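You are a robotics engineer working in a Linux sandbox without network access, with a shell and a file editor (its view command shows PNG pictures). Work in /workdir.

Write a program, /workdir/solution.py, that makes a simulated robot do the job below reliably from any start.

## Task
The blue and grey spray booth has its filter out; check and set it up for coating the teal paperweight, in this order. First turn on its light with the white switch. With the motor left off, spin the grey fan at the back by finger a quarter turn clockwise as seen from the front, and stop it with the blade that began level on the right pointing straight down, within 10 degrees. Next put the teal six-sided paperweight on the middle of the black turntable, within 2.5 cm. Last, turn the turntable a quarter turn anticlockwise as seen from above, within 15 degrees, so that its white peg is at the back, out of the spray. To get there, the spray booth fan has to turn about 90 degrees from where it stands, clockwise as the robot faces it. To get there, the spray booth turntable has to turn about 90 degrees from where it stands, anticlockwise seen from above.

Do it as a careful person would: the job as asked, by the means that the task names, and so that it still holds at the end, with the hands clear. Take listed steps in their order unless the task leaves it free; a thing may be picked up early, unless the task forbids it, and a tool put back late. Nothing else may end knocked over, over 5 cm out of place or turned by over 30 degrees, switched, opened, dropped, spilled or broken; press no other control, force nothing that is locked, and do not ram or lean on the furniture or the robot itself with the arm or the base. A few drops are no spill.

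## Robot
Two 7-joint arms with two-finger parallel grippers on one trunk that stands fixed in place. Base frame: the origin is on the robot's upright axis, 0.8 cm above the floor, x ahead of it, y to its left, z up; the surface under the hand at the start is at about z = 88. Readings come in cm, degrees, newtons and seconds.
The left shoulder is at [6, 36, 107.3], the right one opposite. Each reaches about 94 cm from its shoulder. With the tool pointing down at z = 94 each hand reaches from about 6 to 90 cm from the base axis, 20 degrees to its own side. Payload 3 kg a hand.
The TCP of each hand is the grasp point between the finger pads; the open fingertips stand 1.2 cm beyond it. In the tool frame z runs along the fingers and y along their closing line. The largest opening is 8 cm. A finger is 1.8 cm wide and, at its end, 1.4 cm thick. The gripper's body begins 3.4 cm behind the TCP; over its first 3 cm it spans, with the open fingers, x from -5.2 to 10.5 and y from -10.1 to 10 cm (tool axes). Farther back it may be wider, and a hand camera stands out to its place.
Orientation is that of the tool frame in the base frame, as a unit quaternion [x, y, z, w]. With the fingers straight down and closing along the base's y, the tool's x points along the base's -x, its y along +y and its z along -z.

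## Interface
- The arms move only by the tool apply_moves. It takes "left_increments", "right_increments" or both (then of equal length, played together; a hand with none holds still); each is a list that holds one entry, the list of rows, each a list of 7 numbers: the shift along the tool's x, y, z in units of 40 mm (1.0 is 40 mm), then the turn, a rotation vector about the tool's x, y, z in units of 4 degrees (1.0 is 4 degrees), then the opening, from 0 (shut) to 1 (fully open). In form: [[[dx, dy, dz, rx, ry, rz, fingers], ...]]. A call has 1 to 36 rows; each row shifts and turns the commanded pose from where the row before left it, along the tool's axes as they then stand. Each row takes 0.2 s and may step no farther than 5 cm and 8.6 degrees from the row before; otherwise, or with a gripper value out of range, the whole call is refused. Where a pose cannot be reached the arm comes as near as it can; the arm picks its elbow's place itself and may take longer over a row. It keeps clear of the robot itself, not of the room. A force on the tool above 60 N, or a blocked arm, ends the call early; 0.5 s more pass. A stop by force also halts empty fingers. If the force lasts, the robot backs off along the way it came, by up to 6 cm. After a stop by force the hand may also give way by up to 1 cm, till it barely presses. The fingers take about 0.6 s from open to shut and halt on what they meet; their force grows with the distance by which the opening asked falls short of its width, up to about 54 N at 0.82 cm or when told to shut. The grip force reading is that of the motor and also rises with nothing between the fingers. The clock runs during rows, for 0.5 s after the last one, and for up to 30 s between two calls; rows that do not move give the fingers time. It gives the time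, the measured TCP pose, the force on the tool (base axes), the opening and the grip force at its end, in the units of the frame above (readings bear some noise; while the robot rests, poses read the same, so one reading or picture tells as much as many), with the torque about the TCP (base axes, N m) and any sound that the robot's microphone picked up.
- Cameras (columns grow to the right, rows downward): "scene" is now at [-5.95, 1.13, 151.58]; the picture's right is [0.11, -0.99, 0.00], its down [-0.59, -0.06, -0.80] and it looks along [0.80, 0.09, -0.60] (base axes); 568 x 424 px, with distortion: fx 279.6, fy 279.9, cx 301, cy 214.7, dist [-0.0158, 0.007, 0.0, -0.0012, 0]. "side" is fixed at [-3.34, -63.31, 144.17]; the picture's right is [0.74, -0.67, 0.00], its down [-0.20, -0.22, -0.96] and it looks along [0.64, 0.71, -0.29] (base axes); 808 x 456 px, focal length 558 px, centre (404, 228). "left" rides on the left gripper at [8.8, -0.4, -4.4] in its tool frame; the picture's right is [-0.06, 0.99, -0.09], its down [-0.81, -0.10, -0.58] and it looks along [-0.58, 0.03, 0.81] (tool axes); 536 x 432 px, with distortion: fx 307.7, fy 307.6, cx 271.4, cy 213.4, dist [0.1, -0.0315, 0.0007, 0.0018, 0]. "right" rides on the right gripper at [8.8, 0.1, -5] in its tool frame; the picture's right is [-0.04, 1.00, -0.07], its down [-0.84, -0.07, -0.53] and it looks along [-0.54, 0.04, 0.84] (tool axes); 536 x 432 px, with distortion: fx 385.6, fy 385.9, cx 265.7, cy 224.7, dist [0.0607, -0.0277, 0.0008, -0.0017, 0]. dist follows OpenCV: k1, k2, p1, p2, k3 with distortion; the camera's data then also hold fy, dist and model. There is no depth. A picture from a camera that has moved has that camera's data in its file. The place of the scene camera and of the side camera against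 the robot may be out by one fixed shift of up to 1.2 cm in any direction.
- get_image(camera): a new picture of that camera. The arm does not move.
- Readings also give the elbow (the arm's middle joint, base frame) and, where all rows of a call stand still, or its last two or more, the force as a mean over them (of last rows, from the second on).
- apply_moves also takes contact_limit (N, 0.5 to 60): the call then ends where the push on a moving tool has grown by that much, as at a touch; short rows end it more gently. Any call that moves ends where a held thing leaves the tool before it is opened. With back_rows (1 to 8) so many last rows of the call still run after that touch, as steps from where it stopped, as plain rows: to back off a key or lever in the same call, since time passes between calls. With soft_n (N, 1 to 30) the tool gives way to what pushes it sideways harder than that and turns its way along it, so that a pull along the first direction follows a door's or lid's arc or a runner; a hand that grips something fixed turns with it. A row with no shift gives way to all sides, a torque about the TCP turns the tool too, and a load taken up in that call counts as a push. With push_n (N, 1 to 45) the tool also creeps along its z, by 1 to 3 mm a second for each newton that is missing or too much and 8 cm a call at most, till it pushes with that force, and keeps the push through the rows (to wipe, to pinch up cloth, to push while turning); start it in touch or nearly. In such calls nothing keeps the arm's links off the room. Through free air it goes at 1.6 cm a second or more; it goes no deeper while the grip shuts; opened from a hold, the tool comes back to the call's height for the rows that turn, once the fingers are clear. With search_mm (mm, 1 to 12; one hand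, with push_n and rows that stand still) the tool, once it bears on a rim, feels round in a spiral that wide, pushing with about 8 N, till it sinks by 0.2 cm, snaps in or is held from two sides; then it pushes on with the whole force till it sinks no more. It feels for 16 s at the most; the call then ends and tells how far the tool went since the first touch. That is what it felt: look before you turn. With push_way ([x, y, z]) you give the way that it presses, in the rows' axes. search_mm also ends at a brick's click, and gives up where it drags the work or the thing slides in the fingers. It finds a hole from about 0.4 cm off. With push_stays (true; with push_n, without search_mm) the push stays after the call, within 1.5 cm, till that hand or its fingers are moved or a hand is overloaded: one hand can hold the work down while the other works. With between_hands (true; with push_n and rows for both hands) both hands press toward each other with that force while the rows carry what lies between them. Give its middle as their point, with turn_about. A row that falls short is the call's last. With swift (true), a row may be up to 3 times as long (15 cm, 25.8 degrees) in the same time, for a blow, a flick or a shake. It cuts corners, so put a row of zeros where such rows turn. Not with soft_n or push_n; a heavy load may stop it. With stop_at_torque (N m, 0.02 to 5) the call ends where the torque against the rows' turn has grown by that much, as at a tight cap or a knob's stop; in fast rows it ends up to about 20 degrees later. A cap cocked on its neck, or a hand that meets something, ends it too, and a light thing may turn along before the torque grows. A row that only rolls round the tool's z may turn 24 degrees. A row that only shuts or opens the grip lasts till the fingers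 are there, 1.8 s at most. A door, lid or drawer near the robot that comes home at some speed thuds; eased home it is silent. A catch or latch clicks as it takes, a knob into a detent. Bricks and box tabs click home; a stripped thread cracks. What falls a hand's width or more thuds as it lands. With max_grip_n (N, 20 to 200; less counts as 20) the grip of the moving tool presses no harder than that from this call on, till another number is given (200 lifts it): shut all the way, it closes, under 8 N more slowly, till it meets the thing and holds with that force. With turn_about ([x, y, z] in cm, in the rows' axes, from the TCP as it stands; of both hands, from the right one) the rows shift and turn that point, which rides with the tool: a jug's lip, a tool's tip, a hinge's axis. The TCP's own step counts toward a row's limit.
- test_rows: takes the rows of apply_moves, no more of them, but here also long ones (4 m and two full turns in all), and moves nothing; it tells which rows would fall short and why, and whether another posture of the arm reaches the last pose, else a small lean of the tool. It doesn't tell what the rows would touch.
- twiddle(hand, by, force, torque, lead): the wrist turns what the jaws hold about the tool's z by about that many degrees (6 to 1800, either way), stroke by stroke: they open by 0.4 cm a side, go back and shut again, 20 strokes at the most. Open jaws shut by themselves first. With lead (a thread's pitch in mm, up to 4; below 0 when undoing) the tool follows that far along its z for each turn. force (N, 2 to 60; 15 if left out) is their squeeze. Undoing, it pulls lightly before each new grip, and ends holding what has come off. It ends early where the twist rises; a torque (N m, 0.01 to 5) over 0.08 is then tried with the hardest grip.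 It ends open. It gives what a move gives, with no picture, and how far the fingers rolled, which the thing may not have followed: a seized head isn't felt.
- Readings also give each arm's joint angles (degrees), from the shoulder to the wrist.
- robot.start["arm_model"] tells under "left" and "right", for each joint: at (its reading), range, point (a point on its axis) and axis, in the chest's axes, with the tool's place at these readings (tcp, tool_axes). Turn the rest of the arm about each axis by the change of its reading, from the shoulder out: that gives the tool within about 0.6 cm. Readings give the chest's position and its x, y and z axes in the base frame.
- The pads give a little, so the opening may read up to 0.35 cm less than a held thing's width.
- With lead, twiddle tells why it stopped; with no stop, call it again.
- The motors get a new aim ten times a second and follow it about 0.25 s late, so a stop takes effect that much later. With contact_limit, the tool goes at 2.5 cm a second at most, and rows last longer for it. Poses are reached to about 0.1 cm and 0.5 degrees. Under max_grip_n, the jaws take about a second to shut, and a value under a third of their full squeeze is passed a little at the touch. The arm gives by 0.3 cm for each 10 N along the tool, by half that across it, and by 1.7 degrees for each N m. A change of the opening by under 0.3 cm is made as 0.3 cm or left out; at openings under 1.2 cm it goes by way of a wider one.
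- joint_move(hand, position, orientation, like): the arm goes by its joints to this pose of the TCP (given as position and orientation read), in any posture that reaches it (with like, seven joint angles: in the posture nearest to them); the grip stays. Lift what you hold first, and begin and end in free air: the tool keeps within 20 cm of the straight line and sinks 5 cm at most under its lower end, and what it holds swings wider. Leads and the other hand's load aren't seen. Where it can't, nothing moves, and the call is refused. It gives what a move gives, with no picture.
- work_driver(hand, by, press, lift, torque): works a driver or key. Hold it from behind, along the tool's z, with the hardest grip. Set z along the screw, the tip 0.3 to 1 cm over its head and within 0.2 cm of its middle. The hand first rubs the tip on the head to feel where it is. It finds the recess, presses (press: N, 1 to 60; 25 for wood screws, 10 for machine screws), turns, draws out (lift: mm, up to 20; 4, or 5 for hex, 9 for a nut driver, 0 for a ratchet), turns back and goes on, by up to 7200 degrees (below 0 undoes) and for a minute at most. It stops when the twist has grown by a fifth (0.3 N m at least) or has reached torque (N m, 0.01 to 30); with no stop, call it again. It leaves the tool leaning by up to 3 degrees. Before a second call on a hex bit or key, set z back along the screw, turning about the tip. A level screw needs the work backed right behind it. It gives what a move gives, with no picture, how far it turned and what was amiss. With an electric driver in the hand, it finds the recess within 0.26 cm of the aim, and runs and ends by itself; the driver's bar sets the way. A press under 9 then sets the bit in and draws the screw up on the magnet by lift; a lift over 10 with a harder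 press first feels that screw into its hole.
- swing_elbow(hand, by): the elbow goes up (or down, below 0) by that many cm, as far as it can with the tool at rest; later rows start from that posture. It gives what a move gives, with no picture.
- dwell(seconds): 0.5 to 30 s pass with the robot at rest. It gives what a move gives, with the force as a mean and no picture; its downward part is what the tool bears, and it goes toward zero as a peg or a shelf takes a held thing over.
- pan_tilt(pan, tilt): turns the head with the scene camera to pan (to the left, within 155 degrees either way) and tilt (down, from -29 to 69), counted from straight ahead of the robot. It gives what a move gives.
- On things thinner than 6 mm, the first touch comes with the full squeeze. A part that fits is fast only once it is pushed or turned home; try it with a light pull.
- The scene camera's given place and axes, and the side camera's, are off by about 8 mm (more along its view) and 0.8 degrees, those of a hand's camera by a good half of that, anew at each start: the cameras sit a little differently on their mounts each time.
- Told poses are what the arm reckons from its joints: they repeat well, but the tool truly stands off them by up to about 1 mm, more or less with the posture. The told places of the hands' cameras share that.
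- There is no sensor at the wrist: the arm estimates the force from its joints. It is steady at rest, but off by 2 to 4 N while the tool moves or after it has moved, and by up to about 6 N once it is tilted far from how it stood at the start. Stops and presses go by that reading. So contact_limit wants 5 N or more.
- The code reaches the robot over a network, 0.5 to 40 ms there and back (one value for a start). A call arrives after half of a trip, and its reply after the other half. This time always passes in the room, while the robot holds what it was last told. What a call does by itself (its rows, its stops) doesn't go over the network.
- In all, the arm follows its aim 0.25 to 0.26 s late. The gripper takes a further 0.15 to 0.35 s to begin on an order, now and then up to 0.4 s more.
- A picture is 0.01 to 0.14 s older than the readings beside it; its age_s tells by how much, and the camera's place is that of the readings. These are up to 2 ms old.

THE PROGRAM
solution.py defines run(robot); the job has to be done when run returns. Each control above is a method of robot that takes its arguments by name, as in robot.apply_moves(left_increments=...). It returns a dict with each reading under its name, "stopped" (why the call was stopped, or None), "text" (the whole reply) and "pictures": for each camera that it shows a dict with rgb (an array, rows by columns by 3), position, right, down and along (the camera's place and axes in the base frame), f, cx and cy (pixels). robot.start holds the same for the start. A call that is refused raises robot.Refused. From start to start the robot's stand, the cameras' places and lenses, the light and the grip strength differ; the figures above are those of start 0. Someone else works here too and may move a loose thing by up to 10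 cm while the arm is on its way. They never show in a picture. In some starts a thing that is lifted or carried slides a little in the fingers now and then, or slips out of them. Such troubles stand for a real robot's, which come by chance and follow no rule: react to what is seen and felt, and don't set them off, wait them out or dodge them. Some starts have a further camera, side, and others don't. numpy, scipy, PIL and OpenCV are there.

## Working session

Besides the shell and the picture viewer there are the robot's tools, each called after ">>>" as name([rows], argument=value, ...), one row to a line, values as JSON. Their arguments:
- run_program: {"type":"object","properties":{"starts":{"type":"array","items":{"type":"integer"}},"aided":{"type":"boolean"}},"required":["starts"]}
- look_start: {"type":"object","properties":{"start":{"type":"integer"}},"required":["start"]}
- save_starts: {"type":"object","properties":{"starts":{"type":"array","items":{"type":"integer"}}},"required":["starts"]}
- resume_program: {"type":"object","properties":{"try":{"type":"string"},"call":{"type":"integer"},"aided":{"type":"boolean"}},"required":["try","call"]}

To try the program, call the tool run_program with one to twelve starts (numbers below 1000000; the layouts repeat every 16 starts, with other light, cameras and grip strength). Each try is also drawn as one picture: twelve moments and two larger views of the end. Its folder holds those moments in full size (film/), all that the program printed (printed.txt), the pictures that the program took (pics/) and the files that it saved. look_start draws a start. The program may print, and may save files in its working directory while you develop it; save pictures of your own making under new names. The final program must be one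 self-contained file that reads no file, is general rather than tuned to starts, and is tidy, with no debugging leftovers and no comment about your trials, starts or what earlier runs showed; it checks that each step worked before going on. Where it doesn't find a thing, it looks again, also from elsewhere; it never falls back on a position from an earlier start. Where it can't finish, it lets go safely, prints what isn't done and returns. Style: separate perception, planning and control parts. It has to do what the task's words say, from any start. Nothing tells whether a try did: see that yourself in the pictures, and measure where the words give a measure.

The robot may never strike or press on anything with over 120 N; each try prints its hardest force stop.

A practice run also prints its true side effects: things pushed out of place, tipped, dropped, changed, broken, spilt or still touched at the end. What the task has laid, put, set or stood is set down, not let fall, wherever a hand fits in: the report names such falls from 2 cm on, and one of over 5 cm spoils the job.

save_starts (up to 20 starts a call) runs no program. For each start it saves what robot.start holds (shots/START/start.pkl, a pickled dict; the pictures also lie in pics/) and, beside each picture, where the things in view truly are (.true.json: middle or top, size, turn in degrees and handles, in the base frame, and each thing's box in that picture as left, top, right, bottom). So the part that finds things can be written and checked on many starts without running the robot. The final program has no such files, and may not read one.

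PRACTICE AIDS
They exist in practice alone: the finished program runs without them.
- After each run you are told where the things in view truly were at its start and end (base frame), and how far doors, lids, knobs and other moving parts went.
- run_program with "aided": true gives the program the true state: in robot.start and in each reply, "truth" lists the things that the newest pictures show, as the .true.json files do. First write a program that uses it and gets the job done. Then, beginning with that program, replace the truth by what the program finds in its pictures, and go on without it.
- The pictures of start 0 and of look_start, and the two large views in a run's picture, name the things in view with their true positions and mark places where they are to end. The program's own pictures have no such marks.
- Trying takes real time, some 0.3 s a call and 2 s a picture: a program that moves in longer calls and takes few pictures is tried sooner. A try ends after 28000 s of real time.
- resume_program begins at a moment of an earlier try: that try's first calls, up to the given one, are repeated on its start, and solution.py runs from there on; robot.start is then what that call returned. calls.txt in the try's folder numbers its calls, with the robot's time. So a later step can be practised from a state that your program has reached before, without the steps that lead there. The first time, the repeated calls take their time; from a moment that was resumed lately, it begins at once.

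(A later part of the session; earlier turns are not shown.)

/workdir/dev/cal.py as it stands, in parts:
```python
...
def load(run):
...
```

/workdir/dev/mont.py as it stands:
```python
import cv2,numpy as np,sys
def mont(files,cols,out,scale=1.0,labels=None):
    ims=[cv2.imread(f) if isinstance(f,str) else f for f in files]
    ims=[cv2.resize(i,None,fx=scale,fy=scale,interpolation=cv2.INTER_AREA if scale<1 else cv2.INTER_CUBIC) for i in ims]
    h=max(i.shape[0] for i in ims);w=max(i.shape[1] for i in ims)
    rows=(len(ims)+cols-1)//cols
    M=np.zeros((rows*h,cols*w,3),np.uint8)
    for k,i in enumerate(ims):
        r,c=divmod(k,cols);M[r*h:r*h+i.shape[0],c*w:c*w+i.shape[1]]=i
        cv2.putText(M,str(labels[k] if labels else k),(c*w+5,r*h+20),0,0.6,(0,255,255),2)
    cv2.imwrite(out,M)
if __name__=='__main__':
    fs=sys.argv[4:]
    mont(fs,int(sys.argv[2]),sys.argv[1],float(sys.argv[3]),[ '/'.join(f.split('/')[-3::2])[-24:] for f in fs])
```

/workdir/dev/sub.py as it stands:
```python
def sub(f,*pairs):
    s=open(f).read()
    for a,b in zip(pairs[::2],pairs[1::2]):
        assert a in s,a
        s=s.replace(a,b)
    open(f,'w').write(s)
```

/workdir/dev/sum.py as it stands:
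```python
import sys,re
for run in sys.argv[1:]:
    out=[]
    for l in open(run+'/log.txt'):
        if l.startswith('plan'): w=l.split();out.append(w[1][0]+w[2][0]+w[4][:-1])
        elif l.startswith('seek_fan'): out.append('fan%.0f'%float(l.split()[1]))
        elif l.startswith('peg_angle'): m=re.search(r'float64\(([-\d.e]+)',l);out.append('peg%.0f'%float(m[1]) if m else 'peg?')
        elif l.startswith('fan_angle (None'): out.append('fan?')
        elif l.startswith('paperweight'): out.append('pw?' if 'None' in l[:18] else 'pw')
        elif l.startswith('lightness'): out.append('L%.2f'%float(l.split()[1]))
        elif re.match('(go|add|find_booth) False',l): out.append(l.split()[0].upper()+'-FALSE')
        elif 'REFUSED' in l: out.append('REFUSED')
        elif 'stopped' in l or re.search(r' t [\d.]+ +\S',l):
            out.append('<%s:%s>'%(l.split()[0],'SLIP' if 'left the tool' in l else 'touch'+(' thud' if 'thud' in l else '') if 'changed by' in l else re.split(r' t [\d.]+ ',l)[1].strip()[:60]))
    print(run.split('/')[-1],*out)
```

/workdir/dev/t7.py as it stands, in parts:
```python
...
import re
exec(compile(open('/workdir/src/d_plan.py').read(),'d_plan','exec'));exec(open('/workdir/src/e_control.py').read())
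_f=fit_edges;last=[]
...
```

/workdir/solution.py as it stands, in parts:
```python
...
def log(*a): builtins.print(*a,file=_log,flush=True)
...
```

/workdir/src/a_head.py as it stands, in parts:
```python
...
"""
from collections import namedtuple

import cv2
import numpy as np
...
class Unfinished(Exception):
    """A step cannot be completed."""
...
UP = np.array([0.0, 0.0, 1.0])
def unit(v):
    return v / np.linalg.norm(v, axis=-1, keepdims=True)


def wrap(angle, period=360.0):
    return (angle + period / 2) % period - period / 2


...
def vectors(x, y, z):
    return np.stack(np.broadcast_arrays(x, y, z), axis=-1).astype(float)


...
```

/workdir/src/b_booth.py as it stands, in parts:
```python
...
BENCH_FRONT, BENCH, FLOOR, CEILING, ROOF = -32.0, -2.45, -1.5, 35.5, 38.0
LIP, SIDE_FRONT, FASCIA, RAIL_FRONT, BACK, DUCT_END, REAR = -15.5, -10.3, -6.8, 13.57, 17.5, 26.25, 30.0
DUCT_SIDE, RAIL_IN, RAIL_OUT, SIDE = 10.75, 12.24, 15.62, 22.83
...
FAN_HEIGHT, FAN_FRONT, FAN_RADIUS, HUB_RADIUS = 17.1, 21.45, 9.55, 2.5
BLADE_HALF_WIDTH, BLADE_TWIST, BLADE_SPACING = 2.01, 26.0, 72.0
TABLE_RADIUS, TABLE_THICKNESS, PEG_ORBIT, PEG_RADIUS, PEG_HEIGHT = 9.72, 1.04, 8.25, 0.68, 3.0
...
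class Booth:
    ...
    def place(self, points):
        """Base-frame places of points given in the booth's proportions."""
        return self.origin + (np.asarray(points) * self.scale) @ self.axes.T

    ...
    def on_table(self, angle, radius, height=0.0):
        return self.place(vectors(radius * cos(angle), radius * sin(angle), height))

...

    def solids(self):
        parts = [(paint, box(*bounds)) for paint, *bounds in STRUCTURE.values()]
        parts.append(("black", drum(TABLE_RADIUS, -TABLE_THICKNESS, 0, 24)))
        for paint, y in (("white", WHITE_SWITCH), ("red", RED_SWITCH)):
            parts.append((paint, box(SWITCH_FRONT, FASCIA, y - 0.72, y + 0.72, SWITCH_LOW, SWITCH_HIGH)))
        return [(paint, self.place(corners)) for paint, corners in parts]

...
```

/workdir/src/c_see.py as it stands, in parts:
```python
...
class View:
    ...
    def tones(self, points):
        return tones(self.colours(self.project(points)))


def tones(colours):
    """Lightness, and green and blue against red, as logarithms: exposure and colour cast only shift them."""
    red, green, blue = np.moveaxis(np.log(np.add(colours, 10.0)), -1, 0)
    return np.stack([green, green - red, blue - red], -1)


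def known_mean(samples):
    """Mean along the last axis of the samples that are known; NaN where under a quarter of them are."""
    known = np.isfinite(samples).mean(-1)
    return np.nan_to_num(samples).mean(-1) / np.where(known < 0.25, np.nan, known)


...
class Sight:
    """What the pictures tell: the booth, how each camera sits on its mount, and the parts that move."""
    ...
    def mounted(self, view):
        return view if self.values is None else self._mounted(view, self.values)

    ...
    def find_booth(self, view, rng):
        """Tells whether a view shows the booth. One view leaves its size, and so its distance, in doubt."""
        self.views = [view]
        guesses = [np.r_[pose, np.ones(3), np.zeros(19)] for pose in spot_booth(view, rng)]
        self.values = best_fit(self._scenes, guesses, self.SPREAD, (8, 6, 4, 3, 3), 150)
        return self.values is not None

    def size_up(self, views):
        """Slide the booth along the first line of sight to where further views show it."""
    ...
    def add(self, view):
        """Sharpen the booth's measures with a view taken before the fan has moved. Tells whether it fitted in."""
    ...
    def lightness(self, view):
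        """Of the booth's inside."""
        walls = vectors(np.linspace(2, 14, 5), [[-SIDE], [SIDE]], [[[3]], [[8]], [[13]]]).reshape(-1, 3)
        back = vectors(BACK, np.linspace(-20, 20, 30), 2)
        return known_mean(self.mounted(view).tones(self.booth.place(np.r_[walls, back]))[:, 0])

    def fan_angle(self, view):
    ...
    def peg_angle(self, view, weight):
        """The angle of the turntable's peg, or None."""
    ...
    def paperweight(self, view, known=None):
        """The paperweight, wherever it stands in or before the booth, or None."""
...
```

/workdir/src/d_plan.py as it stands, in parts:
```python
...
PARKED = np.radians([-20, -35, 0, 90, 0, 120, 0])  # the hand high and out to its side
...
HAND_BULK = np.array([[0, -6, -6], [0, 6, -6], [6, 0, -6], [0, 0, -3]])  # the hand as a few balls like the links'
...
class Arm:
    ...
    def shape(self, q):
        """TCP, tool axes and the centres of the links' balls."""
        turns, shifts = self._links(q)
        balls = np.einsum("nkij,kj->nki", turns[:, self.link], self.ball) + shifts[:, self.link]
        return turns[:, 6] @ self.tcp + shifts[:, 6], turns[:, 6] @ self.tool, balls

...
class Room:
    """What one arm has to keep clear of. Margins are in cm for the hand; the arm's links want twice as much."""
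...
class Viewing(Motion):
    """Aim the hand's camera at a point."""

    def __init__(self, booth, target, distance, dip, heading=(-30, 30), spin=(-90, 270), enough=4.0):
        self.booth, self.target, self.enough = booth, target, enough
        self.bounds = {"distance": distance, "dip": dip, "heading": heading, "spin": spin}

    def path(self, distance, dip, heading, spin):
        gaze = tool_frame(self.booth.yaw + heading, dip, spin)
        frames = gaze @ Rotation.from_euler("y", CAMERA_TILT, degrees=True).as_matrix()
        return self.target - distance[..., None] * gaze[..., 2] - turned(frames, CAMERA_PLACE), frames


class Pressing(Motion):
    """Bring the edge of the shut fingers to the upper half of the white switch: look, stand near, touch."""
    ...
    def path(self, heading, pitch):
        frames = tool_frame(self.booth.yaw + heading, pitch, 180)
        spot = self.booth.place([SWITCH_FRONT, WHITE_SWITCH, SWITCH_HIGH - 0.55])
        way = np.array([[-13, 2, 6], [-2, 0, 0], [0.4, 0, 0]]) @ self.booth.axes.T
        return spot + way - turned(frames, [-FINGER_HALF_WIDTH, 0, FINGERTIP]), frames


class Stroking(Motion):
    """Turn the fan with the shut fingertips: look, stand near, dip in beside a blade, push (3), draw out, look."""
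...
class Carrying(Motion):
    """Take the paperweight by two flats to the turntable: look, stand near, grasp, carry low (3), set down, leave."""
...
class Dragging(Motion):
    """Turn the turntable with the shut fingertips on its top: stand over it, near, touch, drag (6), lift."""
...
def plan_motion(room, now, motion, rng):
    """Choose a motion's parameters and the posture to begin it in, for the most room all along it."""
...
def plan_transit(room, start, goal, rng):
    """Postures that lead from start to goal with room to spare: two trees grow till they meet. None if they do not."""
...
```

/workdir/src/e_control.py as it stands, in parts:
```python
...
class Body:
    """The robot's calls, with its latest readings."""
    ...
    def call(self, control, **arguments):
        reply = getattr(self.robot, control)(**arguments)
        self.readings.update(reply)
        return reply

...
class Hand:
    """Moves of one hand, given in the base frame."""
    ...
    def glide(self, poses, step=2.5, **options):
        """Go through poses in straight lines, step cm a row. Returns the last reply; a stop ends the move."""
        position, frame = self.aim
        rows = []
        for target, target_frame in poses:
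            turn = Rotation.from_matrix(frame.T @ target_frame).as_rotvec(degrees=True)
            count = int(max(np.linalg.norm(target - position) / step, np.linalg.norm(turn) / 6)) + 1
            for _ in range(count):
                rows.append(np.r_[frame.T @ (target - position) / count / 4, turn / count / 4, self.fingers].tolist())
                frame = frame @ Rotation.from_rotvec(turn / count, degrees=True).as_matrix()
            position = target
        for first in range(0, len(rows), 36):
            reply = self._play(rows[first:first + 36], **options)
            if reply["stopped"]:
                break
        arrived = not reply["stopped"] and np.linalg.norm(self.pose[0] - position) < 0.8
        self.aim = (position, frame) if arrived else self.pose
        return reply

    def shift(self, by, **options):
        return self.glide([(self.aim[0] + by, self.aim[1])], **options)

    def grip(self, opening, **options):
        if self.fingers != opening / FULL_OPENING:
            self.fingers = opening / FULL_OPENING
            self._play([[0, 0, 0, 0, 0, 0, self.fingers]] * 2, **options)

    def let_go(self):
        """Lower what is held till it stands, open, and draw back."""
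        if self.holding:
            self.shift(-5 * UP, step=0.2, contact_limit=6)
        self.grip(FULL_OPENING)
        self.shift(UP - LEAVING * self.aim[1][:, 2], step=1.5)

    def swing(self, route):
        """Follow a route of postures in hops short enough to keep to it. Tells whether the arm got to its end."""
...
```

```bash
cd /workdir && cp -r src src_013 && cat > src/f_job.py <<'E'
# ======================================================================================================
# The job
# ======================================================================================================

FAN_GOAL, PEG_GOAL = -90.0, 0.0  # the blade straight down, the peg at the back


class Job:
    """The steps, each of which looks, acts and looks again till it has worked."""

    def __init__(self, robot):
        self.body, self.sight, self.rng = Body(robot), Sight(), np.random.default_rng(0)
        self.hand = self.body.hands["right"]  # the one at work; the other is parked
        self.loose = {}  # name: (foot, radius, height) of things to keep clear of
        self.weight = None  # the paperweight as last seen

    # ---- getting about

    def other(self, hand):
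        return self.body.hands["left" if hand.side == "right" else "right"]

    def room(self, hand, other_posture, moving=()):
        tcp, frame, balls = self.other(hand).arm.shape(other_posture[None])
        loose = {name: thing for name, thing in self.loose.items() if name not in moving}
        return Room(self.sight.booth, hand.arm, np.r_[balls[0], tcp + HAND_BULK @ frame[0].T], loose)

    def plan(self, hand, motion):
        return plan_motion(self.room(hand, PARKED, motion.moving), hand.joints, motion, self.rng)

    def go(self, hand, posture):
        """Tells whether the arm got there."""
        hand.grip(0)
        for _ in range(3):
            route = plan_transit(self.room(hand, self.other(hand).joints), hand.joints, posture, self.rng)
            if route is not None and hand.swing(route):
                return True
        return False

    def park(self, hand):
        return np.abs(hand.joints - PARKED).max() < 0.1 or self.go(hand, PARKED)

    def reach(self, motion):
        """Bring a hand to where a motion begins: the hand at work, unless the other one has clearly more room.

        Returns the motion's parameters, or None where no hand gets there.
        """
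        for _ in range(3):
            plan = self.plan(self.hand, motion)
            if plan.margin < 1.1:
                rival = self.plan(self.other(self.hand), motion)
                plan = rival if rival.margin > plan.margin + 0.2 or plan.margin < motion.least else plan
            hand = self.body.hands[plan.side]
            if plan.margin >= motion.least and self.park(self.other(hand)):
                self.hand = hand
                if self.go(hand, plan.posture):
                    hand.grip(motion.opening)
                    return plan.choice
        return None

    def begin(self, *motions):
        """Reach for the first of some motions that can be made. Returns it and its parameters."""
        for motion in motions:
            choice = self.reach(motion)
            if choice is not None:
                return motion, choice
        raise Unfinished("no arm gets there with room to spare")

    def stand_clear(self):
        """Tells whether the hand at work got back to its side."""
        if self.hand.holding:
            self.hand.let_go()
        return self.sight.values is None or self.park(self.hand)

    # ---- looking

    def look(self):
        return self.sight.mounted(self.body.view(self.hand.side))

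    def views(self, target, outlooks, **bounds):
        """Views of a point of the booth from each outlook that a hand can reach, taken as they are asked for."""
        for outlook in outlooks:
            if self.reach(Viewing(self.sight.booth, target, **outlook, **bounds)) is not None:
                yield self.look()

    def seek(self, name, finder, target, **bounds):
        """What a finder makes of the hand's view; failing that, of views of the target from other places."""
        outlooks = [{"heading": heading} for heading in ((-15, 15), (10, 35), (-35, -10))]
        for view in chain([self.look()], self.views(target, outlooks, **bounds)):
            found = finder(view)
            if found is not None:
                return found
        raise Unfinished(f"the {name} is not to be seen")

    def seek_fan(self, near):
        """The angle of the blade that is nearest to an angle."""
        angle = self.seek("fan", self.sight.fan_angle, (FAN_FRONT, 0, FAN_HEIGHT), distance=(35, 50), dip=(0, 25))
        return near + wrap(angle - near, BLADE_SPACING)

    def seek_peg(self):
        angle = self.seek("peg", lambda view: self.sight.peg_angle(view, self.weight), (0, 0, 0),
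                          distance=(24, 36), dip=(45, 70))
        self.loose["peg"] = self.sight.booth.on_table(angle, PEG_ORBIT), 1, PEG_HEIGHT
        return angle

    def seek_paperweight(self):
        """Returns how far it stands off the middle of the turntable."""
        self.weight = self.seek("paperweight", lambda view: self.sight.paperweight(view, self.weight), (LIP - 3, 0, 0),
                                distance=(36, 50), dip=(50, 85))
        self.loose["paperweight"] = self.weight.foot, 0.6 * self.weight.width, 1.15 * self.weight.height
        return np.linalg.norm(self.weight.foot - self.sight.booth.origin)

    def seek_booth(self):
        for gaze in (None, (0, 35), (-20, 30), (20, 30), (0, 48), (0, 20)):
            if gaze:
                self.body.call("pan_tilt", pan=gaze[0], tilt=gaze[1])
            if self.sight.find_booth(self.body.view("scene"), self.rng):
                return
        raise Unfinished("the booth is not to be seen")

    def survey(self):
        """Find the booth with the head's camera, then measure it with a hand's camera from each side."""
        sight, hands, inside = self.sight, self.body.hands, (6, 0, 13)
        self.seek_booth()
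        sight.size_up([self.body.view(side) for side in hands])
        # Till they are seen, the paperweight may be anywhere before the booth and the peg anywhere on the turntable.
        self.loose = {"paperweight": (sight.booth.place([LIP - 8, 0, BENCH]), 14, 6),
                      "peg": (sight.booth.origin, TABLE_RADIUS, PEG_HEIGHT)}
        self.hand = hands["left"]
        self.begin(Viewing(sight.booth, inside, (38, 58), (15, 35), heading=(-30, -10), spin=(200, 260), enough=7))
        sight.size_up([self.look()])
        self.hand = hands["right"]
        outlooks = [{"spin": spin} for spin in ((80, 130), (150, 210), (230, 280))]
        if not any(map(sight.add, self.views(inside, outlooks, distance=(26, 50), dip=(5, 30), heading=(15, 40)))):
            raise Unfinished("the views of the booth do not agree")

    # ---- the light

    def switch_light_on(self):
        self.survey()
        sight = self.sight
        _, choice = self.begin(Pressing(sight.booth))
        before = self.look()
        sight.add(before)
        lookout, near, _ = Pressing(sight.booth).poses(choice)
        for force in (16, 30, 46):
            if self.hand.glide([near], contact_limit=12):
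                self.hand.shift(sight.booth.inward * (2.7 + force / 25), step=0.2, contact_limit=force)
            self.hand.glide([near, lookout])
            if sight.lightness(self.look()) > sight.lightness(before) + 0.12:
                return
        raise Unfinished("the booth stays dark")

    # ---- the fan

    def turn_fan(self):
        angle = self.seek_fan(0.0)
        for stroke in range(9):
            by = self.stroke_fan(angle, force=12 + 2 * stroke, untouched=stroke == 0)
            angle = self.seek_fan(angle + by / 2)
            if abs(FAN_GOAL - angle) <= (3.5 if stroke < 4 else 7):
                return
        raise Unfinished("the fan does not come to its mark")

    def stroke_fan(self, angle, force, untouched):
        """Push the fan toward its goal, by so much less than a blade's spacing that no blade is taken for another.

        Returns the turn that was meant.
        """
        left = FAN_GOAL - angle
        motion, choice = self.begin(*(Stroking(self.sight.booth, angle, left / np.ceil(abs(left) / longest))
                                      for longest in (52, 25)))
        if untouched:
            self.sight.add(self.look())
        lookout, near, dipped, *pushing, drawn, last = Stroking(self.sight.booth, angle, motion.by).poses(choice)
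        hand = self.hand
        if hand.glide([near], contact_limit=12) and hand.glide([dipped], step=0.4, contact_limit=8):
            hand.glide(pushing, step=0.3, contact_limit=force)
            hand.shift(drawn[0] - pushing[-1][0], step=1)
            hand.shift(last[0] - drawn[0])
        else:
            hand.glide([lookout])
        return motion.by

    # ---- the paperweight

    def place_paperweight(self):
        self.seek_paperweight()
        self.seek_peg()
        for _ in range(10):
            self.fetch_paperweight()
            if self.seek_paperweight() <= 1.3:
                return
        raise Unfinished("the paperweight does not stay on the middle of the turntable")

    def fetch_paperweight(self):
        """One try at it. Gives up, with the hand clear, where the paperweight has been moved or slips out."""
        booth, weight = self.sight.booth, self.weight
        motion, choice = self.begin(Carrying(booth, weight, booth.yaw))
        hand, lookout = self.hand, self.hand.aim
        for stage in (1, 2):
            seen = self.sight.paperweight(self.look(), weight)
            if seen is None or not seen.stands_like(weight):
                hand.glide([lookout])
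                return
            weight, poses = seen, Carrying(booth, seen, motion.turn).poses(choice)
            if not hand.glide(poses[1:stage + 1], step=1, contact_limit=10):
                hand.glide([poses[1], lookout])
                return
        hand.grip(0, max_grip_n=40)
        for pose in poses[3:6]:
            if not (hand.holding and hand.glide([pose], step=1.2, contact_limit=15)):
                break
        hand.let_go()

    # ---- the turntable

    def turn_table(self):
        angle = self.seek_peg()
        for push, tolerance in ((8, 5), (8, 5), (14, 5), (20, 8), (26, 11), (26, 11)):
            self.drag_table(angle, push)
            if self.seek_paperweight() > 1.8:
                self.place_paperweight()
            angle = self.seek_peg()
            if abs(PEG_GOAL - angle) <= tolerance:
                return
        raise Unfinished("the turntable does not come to its mark")

    def drag_table(self, angle, push):
        booth = self.sight.booth
        for i, on_the_way in enumerate(np.linspace(angle, PEG_GOAL, 5)):
            self.loose[f"peg's way {i}"] = booth.on_table(on_the_way, PEG_ORBIT), 1.5, PEG_HEIGHT
        motion, choice = self.begin(Dragging(booth, PEG_GOAL - angle))
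        self.loose = {name: self.loose[name] for name in ("paperweight", "peg")}
        _, near, touching, *dragging, _ = motion.poses(choice)
        hand = self.hand
        if hand.glide([near], contact_limit=10):
            hand.shift(-2.5 * UP, step=0.2, contact_limit=5)
            lower = hand.aim[0] - touching[0]
            hand.glide([(position + lower, frame) for position, frame in dragging], step=0.5,
                       push_n=push, push_way=(-UP @ hand.aim[1]).tolist())
        hand.shift(10 * UP)


def run(robot):
    job = Job(robot)
    steps = {"turning on the light": job.switch_light_on, "turning the fan": job.turn_fan,
             "placing the paperweight": job.place_paperweight, "turning the turntable": job.turn_table}
    try:
        for name in list(steps):
            steps[name]()
            del steps[name]
    except (Unfinished, robot.Refused) as trouble:
        print(f"Not done: {', '.join(steps)} ({trouble}).")
    if not job.stand_clear():
        print("Not done: drawing the hand back to its side.")
E
python - <<'E'
import sys;sys.path.insert(0,'dev')
from sub import sub
sub('src/a_head.py','from collections import namedtuple\n','from collections import namedtuple\nfrom itertools import chain\n')
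sub('src/b_booth.py','''    def solids(self):
        radii''','''    def stands_like(self, other):
        return np.linalg.norm(self.foot - other.foot) < 2 and abs(wrap(self.turn - other.turn, 60)) < 12

    def solids(self):
        radii''')
sub('src/c_see.py','''        """Of the booth's inside."""
        walls = vectors(np.linspace(2, 14, 5), [[-SIDE], [SIDE]], [[[3]], [[8]], [[13]]]).reshape(-1, 3)
        back = vectors(BACK, np.linspace(-20, 20, 30), 2)
        return known_mean(self.mounted(view).tones(self.booth.place(np.r_[walls, back]))[:, 0])
''','''        """Of the booth's inside against its fascia, which the lamp does not reach, so that exposure cancels out."""
        walls = vectors(np.linspace(2, 12, 5), [[-SIDE], [SIDE]], [[[3]], [[8]], [[13]]]).reshape(-1, 3)
        back = vectors(BACK, np.linspace(-20, 20, 30), 2)
        fascia = vectors(FASCIA, np.linspace(1 - SIDE, 0, 30), CEILING)
        inside, outside = (self.mounted(view).tones(self.booth.place(points))[:, 0]
                           for points in (np.r_[walls, back], fascia))
        return np.nanmean(inside) - np.nanmedian(outside)
''')
sub('src/d_plan.py','''    """Aim the hand's camera at a point."""''','''    """Aim the hand's camera at a point of the booth."""''','self.booth, self.target, self.enough = booth, target, enough','self.booth, self.target, self.enough = booth, booth.place(target), enough')
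sub('src/e_control.py','''step cm a row. Returns the last reply; a stop ends the move."""''','''step cm a row. Tells whether the hand got there without a stop."""''','''        self.aim = (position, frame) if arrived else self.pose
        return reply''','''        self.aim = (position, frame) if arrived else self.pose
        return arrived''')
E
cat > dev/drop.py <<'E'

_glide=Hand.glide;_dropped=[0,0]
_fetch=Job.fetch_paperweight
def _f2(self):
    _T['job']=self;_fetch(self)
Job.fetch_paperweight=_f2
def _g2(self,poses,**k):
    if self.holding and not _dropped[0] and k.get('step')==1.2:
        _dropped[1]+=1
        if _dropped[1]==3:
            _dropped[0]=1;b=_T['job'].sight.booth
            r=np.random.default_rng(int(abs(b.origin[0])*1000));rad=r.choice([r.uniform(9.8,11.8),r.uniform(9.8,11.8),r.uniform(15.6,17.3)])*b.scale[0]
            p=self.aim[0];out=unit((p-b.origin)*[1,1,0]);q=b.origin+out*rad;q[2]=p[2]
            _glide(self,[(q,self.aim[1])],**k);log('DROP at',rad/b.scale[0]);self.grip(8);return False
    return _glide(self,poses,**k)
Hand.glide=_g2
E
sh dev/build.sh; cat dev/drop.py >> solution.py; awk 'length>120{print FILENAME":"FNR}' src/*.py
```

```text
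1322 solution.py
```

>>> run_program(starts=[97,99,102,106,110,111])

```text
start 97: the program ran to its end; ended at 261 s after 159 calls; force stops 0; side effects: casting tipped; picture: runs/014_start97/film.png
truly, at the start (base frame, cm): spray booth light switch middle [47.8, -25.1, 114.3], turned to -0.0 degrees (shut 0.0, open 24.0); spray booth fan middle [77.3, -10.7, 97.6], turned to 0.0 degrees (shut 0.0, open 360.0); dull resin paperweight middle [33.9, -6.2, 82.1], turned 85.0 degrees; top of the spray booth turntable top [56.0, -8.9, 82.1], turned -95.0 degrees; spray booth turntable middle [56.0, -9.0, 81.7], turned to 0.0 degrees (shut 0.0, open 360.0); spray booth fan switch middle [48.2, -20.4, 114.3], turned to -0.0 degrees (shut 0.0, open 24.0); can of clear sealer button middle [53.8, 17.2, 96.3], slid to -0.0 (shut 0.0, open 0.3); can of gold spray paint button middle [39.3, 21.7, 96.3], slid to -0.0 (shut 0.0, open 0.3)
truly, at the end (base frame, cm): spray booth light switch middle [47.8, -25.1, 114.5], turned to 24.0 degrees (shut 0.0, open 24.0); spray booth fan middle [77.3, -10.7, 97.6], turned to 88.4 degrees (shut 0.0, open 360.0); dull resin paperweight middle [41.8, -5.8, 83.0], turned 62.0 degrees; top of the spray booth turntable top [56.0, -8.9, 82.1], turned -94.0 degrees; spray booth turntable middle [56.0, -9.0, 81.7], turned to 0.6 degrees (shut 0.0, open 360.0); spray booth fan switch middle [48.2, -20.4, 114.3], turned to -0.0 degrees (shut 0.0, open 24.0)
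truly, parts that move: spray booth light switch turns from 0 (shut) to 24 (open) degrees: -0 at the start, -0 to 24 on the way, 24 at the end; spray booth fan turns from 0 (shut) to 360 (open) degrees: 0 at the start, 0 to 88.4 on the way, 88.4 at the end; spray booth turntable turns from 0 (shut) to 360 (open) degrees: 0 at the start, 0 to 0.6 on the way, 0.6 at the end; spray booth fan switch turns from 0 (shut) to 24 (open) degrees: -0 at the start, -0 to -0 on the way, -0 at the end; can of clear sealer button slides from 0 (shut) to 3 (open) mm: -0 at the start, -0 to -0 on the way, -0 at the end; can of gold spray paint button slides from 0 (shut) to 3 (open) mm: -0 at the start, -0 to -0 on the way, -0 at the end; machine counter acrylics drawer slides from 0 (shut) to 372 (open) mm: 0 at the start, 0 to 0 on the way, 0 at the end; machine counter clay drawer slides from 0 (shut) to 372 (open) mm: 0 at the start, 0 to 0 on the way, 0 at the end
Not done: placing the paperweight, turning the turntable (the paperweight does not stay on the middle of the turntable).

start 99: the program ran to its end; ended at 210 s after 112 calls; force stops 0; side effects: none; picture: runs/014_start99/film.png
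truly, at the start (base frame, cm): spray booth light switch middle [60.2, -29.6, 119.2], turned to -0.0 degrees (shut 0.0, open 24.0); spray booth fan middle [88.0, -11.4, 101.7], turned to 0.0 degrees (shut 0.0, open 360.0); dull resin paperweight middle [43.7, -12.5, 85.5], turned 93.0 degrees; top of the spray booth turntable top [66.3, -12.4, 85.6], turned -87.0 degrees; spray booth turntable middle [66.3, -12.5, 85.2], turned to 0.0 degrees (shut 0.0, open 360.0); spray booth fan switch middle [60.0, -24.9, 119.2], turned to -0.0 degrees (shut 0.0, open 24.0); can of gold spray paint button middle [46.5, 16.4, 100.4], slid to -0.0 (shut 0.0, open 0.3); can of clear sealer button middle [63.3, 14.5, 100.4], slid to -0.0 (shut 0.0, open 0.3)
truly, at the end (base frame, cm): spray booth light switch middle [60.2, -29.6, 119.3], turned to 24.0 degrees (shut 0.0, open 24.0); spray booth fan middle [88.0, -11.4, 101.7], turned to 88.5 degrees (shut 0.0, open 360.0); dull resin paperweight middle [66.7, -11.9, 87.8], turned 151.0 degrees; top of the spray booth turntable top [66.3, -12.4, 85.6], turned 1.0 degrees; spray booth turntable middle [66.4, -12.4, 85.2], turned to 88.5 degrees (shut 0.0, open 360.0)
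truly, parts that move: spray booth light switch turns from 0 (shut) to 24 (open) degrees: -0 at the start, -0 to 24 on the way, 24 at the end; spray booth fan turns from 0 (shut) to 360 (open) degrees: 0 at the start, 0 to 88.5 on the way, 88.5 at the end; spray booth turntable turns from 0 (shut) to 360 (open) degrees: 0 at the start, 0 to 88.5 on the way, 88.5 at the end; spray booth fan switch turns from 0 (shut) to 24 (open) degrees: -0 at the start, -0 to -0 on the way, -0 at the end; can of gold spray paint button slides from 0 (shut) to 3 (open) mm: -0 at the start, -0 to -0 on the way, -0 at the end; can of clear sealer button slides from 0 (shut) to 3 (open) mm: -0 at the start, -0 to -0 on the way, -0 at the end; machine counter acrylics drawer slides from 0 (shut) to 377 (open) mm: 0 at the start, 0 to 0 on the way, 0 at the end

start 102: the program ran to its end; ended at 248 s after 137 calls; force stops 0; side effects: none; picture: runs/014_start102/film.png
truly, at the start (base frame, cm): spray booth light switch middle [48.7, -31.9, 108.9], turned to -0.0 degrees (shut 0.0, open 24.0); spray booth fan middle [74.5, -12.0, 92.8], turned to -0.0 degrees (shut 0.0, open 360.0); dull resin paperweight middle [31.3, -16.4, 78.0], turned 97.0 degrees; top of the spray booth turntable top [53.4, -14.6, 78.0], turned -83.0 degrees; spray booth turntable middle [53.4, -14.7, 77.6], turned to 0.0 degrees (shut 0.0, open 360.0); spray booth fan switch middle [48.1, -27.4, 108.9], turned to -0.0 degrees (shut 0.0, open 24.0); can of gold spray paint button middle [29.7, 10.9, 91.6], slid to -0.0 (shut 0.0, open 0.3)
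truly, at the end (base frame, cm): spray booth light switch middle [48.7, -31.9, 109.0], turned to 24.0 degrees (shut 0.0, open 24.0); spray booth fan middle [74.5, -12.0, 92.8], turned to 88.8 degrees (shut 0.0, open 360.0); dull resin paperweight middle [53.3, -14.1, 80.1], turned 176.0 degrees; top of the spray booth turntable top [53.4, -14.6, 78.0], turned 8.0 degrees; spray booth turntable middle [53.5, -14.6, 77.6], turned to 91.4 degrees (shut 0.0, open 360.0); travel tumbler middle [69.1, 49.0, 140.7], turned -6.0 degrees; travel tumbler middle [67.0, 60.1, 140.7], turned -8.0 degrees; travel tumbler middle [67.0, 68.9, 140.7], turned -168.0 degrees
truly, parts that move: spray booth light switch turns from 0 (shut) to 24 (open) degrees: -0 at the start, -0 to 24 on the way, 24 at the end; spray booth fan turns from 0 (shut) to 360 (open) degrees: -0 at the start, -0 to 88.8 on the way, 88.8 at the end; spray booth turntable turns from 0 (shut) to 360 (open) degrees: 0 at the start, 0 to 91.6 on the way, 91.4 at the end; spray booth fan switch turns from 0 (shut) to 24 (open) degrees: -0 at the start, -0 to -0 on the way, -0 at the end; can of gold spray paint button slides from 0 (shut) to 3 (open) mm: -0 at the start, -0 to -0 on the way, -0 at the end; can of clear sealer button slides from 0 (shut) to 3 (open) mm: -0 at the start, -0 to -0 on the way, -0 at the end; machine counter acrylics drawer slides from 0 (shut) to 370 (open) mm: 0 at the start, 0 to 0 on the way, 0 at the end; mug press clamp slides from 0 (shut) to 19 (open) mm: -0 at the start, -0 to -0 on the way, -0 at the end

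start 106: the program ran to its end; ended at 256 s after 144 calls; force stops 0; side effects: none; picture: runs/014_start106/film.png
truly, at the start (base frame, cm): spray booth light switch middle [48.7, -23.5, 109.6], turned to -0.0 degrees (shut 0.0, open 24.0); spray booth fan middle [74.7, -4.0, 93.5], turned to -0.0 degrees (shut 0.0, open 360.0); dull resin paperweight middle [31.6, -7.8, 78.4], turned 96.0 degrees; top of the spray booth turntable top [53.6, -6.3, 78.6], turned -84.0 degrees; spray booth turntable middle [53.6, -6.4, 78.2], turned to 0.0 degrees (shut 0.0, open 360.0); spray booth fan switch middle [48.2, -19.0, 109.6], turned to -0.0 degrees (shut 0.0, open 24.0)
truly, at the end (base frame, cm): spray booth light switch middle [48.7, -23.5, 109.7], turned to 24.0 degrees (shut 0.0, open 24.0); spray booth fan middle [74.7, -4.0, 93.5], turned to 89.5 degrees (shut 0.0, open 360.0); dull resin paperweight middle [53.8, -6.3, 80.5], turned -163.0 degrees; top of the spray booth turntable top [53.6, -6.3, 78.6], turned 2.0 degrees; spray booth turntable middle [53.7, -6.3, 78.2], turned to 86.2 degrees (shut 0.0, open 360.0); travel tumbler middle [70.0, 56.7, 141.4], turned -6.0 degrees; travel tumbler middle [68.0, 67.8, 141.4], turned -9.0 degrees
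truly, parts that move: spray booth light switch turns from 0 (shut) to 24 (open) degrees: -0 at the start, -0 to 24 on the way, 24 at the end; spray booth fan turns from 0 (shut) to 360 (open) degrees: -0 at the start, -0 to 89.5 on the way, 89.5 at the end; spray booth turntable turns from 0 (shut) to 360 (open) degrees: 0 at the start, -0.6 to 86.2 on the way, 86.2 at the end; spray booth fan switch turns from 0 (shut) to 24 (open) degrees: -0 at the start, -0 to -0 on the way, -0 at the end; can of clear sealer button slides from 0 (shut) to 3 (open) mm: -0 at the start, -0 to -0 on the way, -0 at the end; can of gold spray paint button slides from 0 (shut) to 3 (open) mm: -0 at the start, -0 to -0 on the way, -0 at the end; machine counter acrylics drawer slides from 0 (shut) to 368 (open) mm: 0 at the start, 0 to 0 on the way, 0 at the end; mug press clamp slides from 0 (shut) to 19 (open) mm: -0 at the start, -0 to -0 on the way, -0 at the end

start 110: the program ran to its end; ended at 181 s after 100 calls; force stops 0; side effects: none; picture: runs/014_start110/film.png
truly, at the start (base frame, cm): spray booth light switch middle [66.5, -32.3, 122.7], turned to -0.0 degrees (shut 0.0, open 24.0); spray booth fan middle [93.6, -13.9, 104.6], turned to -0.0 degrees (shut 0.0, open 360.0); dull resin paperweight middle [50.0, -15.7, 87.7], turned 94.0 degrees; top of the spray booth turntable top [72.3, -15.2, 87.9], turned -86.0 degrees; spray booth turntable middle [72.3, -15.3, 87.5], turned to 0.0 degrees (shut 0.0, open 360.0); spray booth fan switch middle [66.2, -27.7, 122.7], turned to -0.0 degrees (shut 0.0, open 24.0); can of gold spray paint button middle [50.5, 13.2, 103.3], slid to -0.0 (shut 0.0, open 0.3)
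truly, at the end (base frame, cm): spray booth light switch middle [66.5, -32.3, 122.9], turned to 24.0 degrees (shut 0.0, open 24.0); spray booth fan middle [93.6, -13.9, 104.6], turned to 88.6 degrees (shut 0.0, open 360.0); dull resin paperweight middle [72.3, -15.2, 90.1], turned -147.0 degrees; top of the spray booth turntable top [72.3, -15.2, 87.9], turned 3.0 degrees; spray booth turntable middle [72.4, -15.2, 87.5], turned to 89.9 degrees (shut 0.0, open 360.0)
truly, parts that move: spray booth light switch turns from 0 (shut) to 24 (open) degrees: -0 at the start, -0 to 24 on the way, 24 at the end; spray booth fan turns from 0 (shut) to 360 (open) degrees: -0 at the start, -0 to 88.6 on the way, 88.6 at the end; spray booth turntable turns from 0 (shut) to 360 (open) degrees: 0 at the start, 0 to 90 on the way, 89.9 at the end; spray booth fan switch turns from 0 (shut) to 24 (open) degrees: -0 at the start, -0 to -0 on the way, -0 at the end; can of gold spray paint button slides from 0 (shut) to 3 (open) mm: -0 at the start, -0 to -0 on the way, -0 at the end; can of clear sealer button slides from 0 (shut) to 3 (open) mm: -0 at the start, -0 to -0 on the way, -0 at the end; machine counter acrylics drawer slides from 0 (shut) to 371 (open) mm: 0 at the start, 0 to 0 on the way, 0 at the end; mug press clamp slides from 0 (shut) to 19 (open) mm: -0 at the start, -0 to -0 on the way, -0 at the end

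start 111: the program ran to its end; ended at 199 s after 107 calls; force stops 0; side effects: none; picture: runs/014_start111/film.png
truly, at the start (base frame, cm): spray booth light switch middle [49.8, -13.9, 118.0], turned to -0.0 degrees (shut 0.0, open 24.0); spray booth fan middle [77.7, 5.5, 100.7], turned to 0.0 degrees (shut 0.0, open 360.0); dull resin paperweight middle [32.4, 3.2, 84.5], turned 94.0 degrees; top of the spray booth turntable top [55.6, 3.9, 84.7], turned -86.0 degrees; spray booth turntable middle [55.6, 3.8, 84.2], turned to 0.0 degrees (shut 0.0, open 360.0); spray booth fan switch middle [49.4, -9.1, 118.0], turned to -0.0 degrees (shut 0.0, open 24.0)
truly, at the end (base frame, cm): spray booth light switch middle [49.8, -13.9, 118.2], turned to 24.0 degrees (shut 0.0, open 24.0); spray booth fan middle [77.7, 5.5, 100.7], turned to 89.4 degrees (shut 0.0, open 360.0); dull resin paperweight middle [55.6, 3.9, 86.8], turned 155.0 degrees; top of the spray booth turntable top [55.6, 3.9, 84.7], turned 1.0 degrees; spray booth turntable middle [55.7, 3.9, 84.2], turned to 86.6 degrees (shut 0.0, open 360.0)
truly, parts that move: spray booth light switch turns from 0 (shut) to 24 (open) degrees: -0 at the start, -0 to 24 on the way, 24 at the end; spray booth fan turns from 0 (shut) to 360 (open) degrees: 0 at the start, 0 to 89.4 on the way, 89.4 at the end; spray booth turntable turns from 0 (shut) to 360 (open) degrees: 0 at the start, -0.5 to 86.6 on the way, 86.6 at the end; spray booth fan switch turns from 0 (shut) to 24 (open) degrees: -0 at the start, -0 to -0 on the way, -0 at the end; can of gold spray paint button slides from 0 (shut) to 3 (open) mm: -0 at the start, -0 to -0 on the way, -0 at the end; can of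 clear sealer button slides from 0 (shut) to 3 (open) mm: -0 at the start, -0 to -0 on the way, -0 at the end; machine counter acrylics drawer slides from 0 (shut) to 385 (open) mm: 0 at the start, 0 to 0 on the way, 0 at the end; machine counter clay drawer slides from 0 (shut) to 385 (open) mm: 0 at the start, 0 to 0 on the way, 0 at the end
```

```bash
cd /workdir && python dev/sum.py runs/014_*; for r in runs/014_*; do echo $r; awk '/DROP/{f=1} f' $r/log.txt | grep -E "DROP|^paperweight|plan Carr|stopped" | cut -c1-150 | head -9; done; python - <<'E'
import sys,re,pickle,numpy as np,glob
sys.path.insert(0,'/workdir/dev')
from mont import mont
ims=[];lab=[]
for run in sorted(glob.glob('runs/014_*')):
    t=open(run+'/log.txt').read();t=t[t.index('DROP'):]
    for n in re.findall(r'(\d+) img',t)[:3]:
        p=list(pickle.load(open(f'{run}/v{int(n):03d}.pkl','rb'))['pictures'].values())[0];ims.append(np.ascontiguousarray(p['rgb'][...,::-1]));lab.append(f'{run[9:]}:{n}')
mont(ims,6,'/workdir/dev/m1.png',.6,lab)
E
```

```text
014_start102 Vl6.9 Vr2.8 REFUSED Pr2.0 <37:touch> L-0.06 L-0.06 <41:touch> L-0.07 L-0.06 <45:touch> L0.41 L-0.06 fan-0 Sr0.2 Sl0.8 fan-47 Sl0.7 Sr0.2 fan-89 pw? Vl4.0 pw peg? Vl4.0 peg-90 Cl1.1 pw pw pw Cl1.1 pw pw <117:touch> pw peg-91 Dl1.9 <125:touch> pw peg2
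014_start106 Vl7.0 Vr3.3 Pr2.0 <33:touch> L0.50 L0.05 fan-0 Sr0.4 Sl0.9 fan-46 Sl0.6 Sr0.4 fan-90 pw? Vl4.0 pw peg? Vl4.0 peg-88 Cl1.0 Cr1.6 pw pw pw Cr1.8 pw pw <109:touch> pw Cr1.8 pw pw <123:touch> pw peg-87 Dr1.9 <133:touch> pw peg-4
014_start110 Vl7.0 Vr4.0 Pr2.0 <26:touch> L0.38 L-0.01 fan-0 Sr1.3 fan-45 Sr1.3 fan-89 pw? Vr4.0 pw peg-89 Cr2.0 pw pw pw Cr2.0 pw pw <82:touch> pw peg-90 Dr1.7 <90:touch> pw peg1
014_start111 Vl6.8 Vr4.0 Pr2.0 <30:touch> L0.39 L0.01 fan-0 Sr0.8 Sl0.8 fan-46 Sr1.1 fan-89 pw? Vr4.0 pw peg-89 Cr2.0 pw pw pw Cr2.0 pw pw <88:touch> pw peg-90 Dr1.8 <96:touch> pw peg-3
014_start97 Vl7.0 Vr4.0 Pr2.0 <29:touch> L0.42 L-0.00 fan-0 Sr0.6 Sl0.8 fan-45 Sr0.6 Sl0.8 fan-89 pw? Vr4.0 pw peg-90 Cr2.0 pw pw pw? Vr4.0 pw Cr2.0 pw pw? pw Cr2.0 pw pw pw Cr2.0 pw pw pw Cr2.0 pw pw? pw Cr1.7 pw pw? pw Cr1.9 pw pw Cr2.0 pw pw pw Cr2.0 pw pw pw Cr2.0 pw pw pw
014_start99 Vl7.0 Vr4.0 Pr2.0 <25:touch> L0.36 L-0.01 fan0 Sr1.1 Sl0.6 fan-45 Sr1.2 fan-88 pw? Vr4.0 pw peg-89 Cr2.0 pw pw? pw Cr2.0 pw pw pw Cr2.0 pw pw <94:touch> pw peg-90 Dr2.0 <102:touch> pw peg-0
runs/014_start102
DROP at 16.549400506328404
paperweight [ 36.9  -16.54  75.98] turn 24.8 size [4.92 3.63] lean [0.12 0.18] {} (0.1s)
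plan Carrying left margin 1.19 [ 0.36 -9.7  55.7 ] [ 80.  18. -12. 120. -32.  42. -61.] by  (1.6s)
paperweight [ 37.45 -16.26  75.93] turn -35.7 size [4.94 3.64] lean [-0.2 -0. ] {} (0.1s)
paperweight [ 36.7  -16.33  75.98] turn 26.3 size [5.01 3.65] lean [0.07 0.03] {} (0.1s)
    117 mv left [53.54, -14.56, 80.52] [ 61.  43. -16. 104. -54.  18. -82.] F [0.5, 0.6, 2.1] op 4.64 t 216.6 stopped in row 7 (left hand): the force 
paperweight [ 53.83 -14.44  77.97] turn -5.5 size [4.75 3.61] lean [-0. -0.] {} (0.1s)
    125 mv left [47.4, -10.62, 79.52] [ 68.  39. -12. 111. -75.  43. -41.] F [0.4, -1.7, 0.3] op 0.0 t 231.2 stopped in row 9 (left hand): the force o
paperweight [ 53.31 -13.99  77.97] turn -34.1 size [4.75 3.59] lean [-0.  0.] {} (0.1s)
runs/014_start106
DROP at 11.435058054313735
paperweight [42.16 -6.71 77.52] turn 15.8 size [5.06 3.62] lean [-0.03 -0.01] {} (0.1s)
plan Carrying right margin 1.89 [ -0.57 -42.06  45.55] [ 92.  11. -28. 136. -45.  59. -39.] by  (1.7s)
paperweight [42.29 -7.15 77.61] turn 16.7 size [5.03 3.63] lean [-0.11  0.14] {} (0.2s)
paperweight [41.88 -7.24 77.41] turn 14.9 size [4.94 3.61] lean [0.04 0.14] {} (0.1s)
    109 mv right [41.3, -6.11, 80.56] [ 80.  28. -26. 132. -47.  50. -42.] F [0.9, -0.9, 3.9] op 8.0 t 191.6 stopped in row 8 (right hand): the force 
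paperweight [41.91 -6.82 77.53] turn 13.0 size [4.93 3.62] lean [0.01 0.04] {} (0.1s)
plan Carrying right margin 1.82 [ -0.54 -42.    48.02] [ 92.  13. -30. 132. -39.  61. -45.] by  (1.6s)
paperweight [41.83 -6.93 77.68] turn 12.9 size [5.03 3.62] lean [0.05 0.09] {} (0.2s)
runs/014_start110
DROP at 10.74234612626586
paperweight [ 59.38 -14.18  86.31] turn -34.4 size [4.93 4.06] lean [ 0.04 -0.03] {} (0.1s)
plan Carrying right margin 2.00 [ -0.5  -30.37  48.09] [ 23.  -0.  14. 133. -54.  48. -70.] by  (1.7s)
paperweight [ 59.57 -14.32  86.26] turn 26.3 size [4.93 4.05] lean [-0.02  0.01] {} (0.2s)
paperweight [ 59.48 -14.29  86.23] turn -33.9 size [4.9  4.04] lean [-0.  0.] {} (0.1s)
    82 mv right [72.25, -15.21, 90.16] [ 14.  31.   7. 107. -75.  33. -72.] F [0.7, 0.5, 0.9] op 4.72 t 151.2 stopped in row 11 (right hand): the forc
paperweight [ 72.24 -15.16  88.03] turn -26.7 size [4.77 4.03] lean [-0. -0.] {} (0.1s)
    90 mv right [68.27, -9.12, 89.5] [ 20.  30.   8. 109. -78.  39. -64.] F [1.6, 1.2, 4.2] op 0.0 t 166.1 stopped in row 11 (right hand): the force o
paperweight [ 72.3  -15.13  88.03] turn 2.0 size [4.79 3.97] lean [-0.01 -0.  ] {} (0.1s)
runs/014_start111
DROP at 10.040921546309084
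paperweight [42.05  2.72 82.88] turn -13.8 size [5.39 3.95] lean [0.01 0.02] {} (0.1s)
plan Carrying right margin 2.00 [ -0.   -25.52  51.67] [ 42.  -1.  22. 138. -52.  49. -65.] by  (1.8s)
paperweight [42.12  2.78 82.93] turn -13.9 size [5.35 3.95] lean [ 0.01 -0.  ] {} (0.1s)
paperweight [42.03  2.83 82.89] turn -14.0 size [5.35 3.95] lean [ 0.01 -0.  ] {} (0.1s)
    88 mv right [55.63, 3.82, 86.64] [ 34.  29.  10. 114. -69.  42. -60.] F [0.4, -0.6, 1.3] op 5.12 t 166.0 stopped in row 10 (right hand): the force
paperweight [55.65  3.83 84.58] turn -21.5 size [5.21 3.92] lean [0. 0.] {} (0.1s)
    96 mv right [51.41, 10.01, 86.13] [ 39.  36.  18. 104. -66.  60. -51.] F [0.3, -1.3, -0.7] op 0.0 t 182.8 stopped in row 10 (right hand): the forc
paperweight [55.6   3.88 84.59] turn 4.7 size [5.23 3.87] lean [-0. -0.] {} (0.1s)
runs/014_start97
DROP at 9.802551790875892
paperweight None (0.1s)
paperweight [42.05 -5.74 80.56] turn 30.3 size [5.16 3.77] lean [-0.04 -0.11] {} (0.1s)
plan Carrying right margin 2.00 [  0.04 -30.88  45.2 ] [ 40.  -5.  23. 148. -60.  51. -39.] by  (1.6s)
paperweight [42.08 -5.84 80.59] turn 33.1 size [5.33 3.76] lean [-0.02 -0.08] {} (0.1s)
paperweight None (0.3s)
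paperweight [42.05 -5.72 80.59] turn -24.7 size [5.31 3.77] lean [ 0.   -0.11] {} (0.1s)
plan Carrying right margin 2.00 [  0.04 -30.95  43.98] [ 39.  -7.  23. 151. -62.  47. -43.] by  (1.6s)
paperweight [41.97 -5.65 80.52] turn -24.6 size [5.34 3.78] lean [ 0.03 -0.13] {} (0.1s)
runs/014_start99
DROP at 9.872683023358379
paperweight [ 55.34 -10.01  84.94] turn -12.3 size [5.27 3.95] lean [ 0.29 -0.07] {} (0.1s)
plan Carrying right margin 2.00 [  0.11 -28.97  41.61] [ 21.  -7.  13. 143. -45.  29. -97.] by  (1.7s)
paperweight [55.34 -9.92 84.88] turn -10.7 size [5.29 4.01] lean [ 0.31 -0.09] {} (0.2s)
paperweight [ 56.68 -10.11  84.73] turn -13.2 size [5.39 4.05] lean [-0.36  0.03] {} (0.1s)
    94 mv right [66.41, -12.48, 87.8] [ 21.  28.   5. 115. -89.  38. -53.] F [0.9, 2.6, -1.0] op 5.01 t 177.6 stopped in row 10 (right hand): the forc
paperweight [ 66.79 -12.62  85.73] turn 32.6 size [5.1  3.87] lean [-0.01  0.  ] {} (0.1s)
    102 mv right [61.53, -6.98, 87.17] [ 20.  27.  14. 117. -79.  42. -56.] F [0.9, 2.0, -0.1] op 0.0 t 194.2 stopped in row 11 (right hand): the forc
paperweight [ 66.64 -11.82  85.74] turn 1.0 size [5.11 3.8 ] lean [-0. -0.] {} (0.1s)
```

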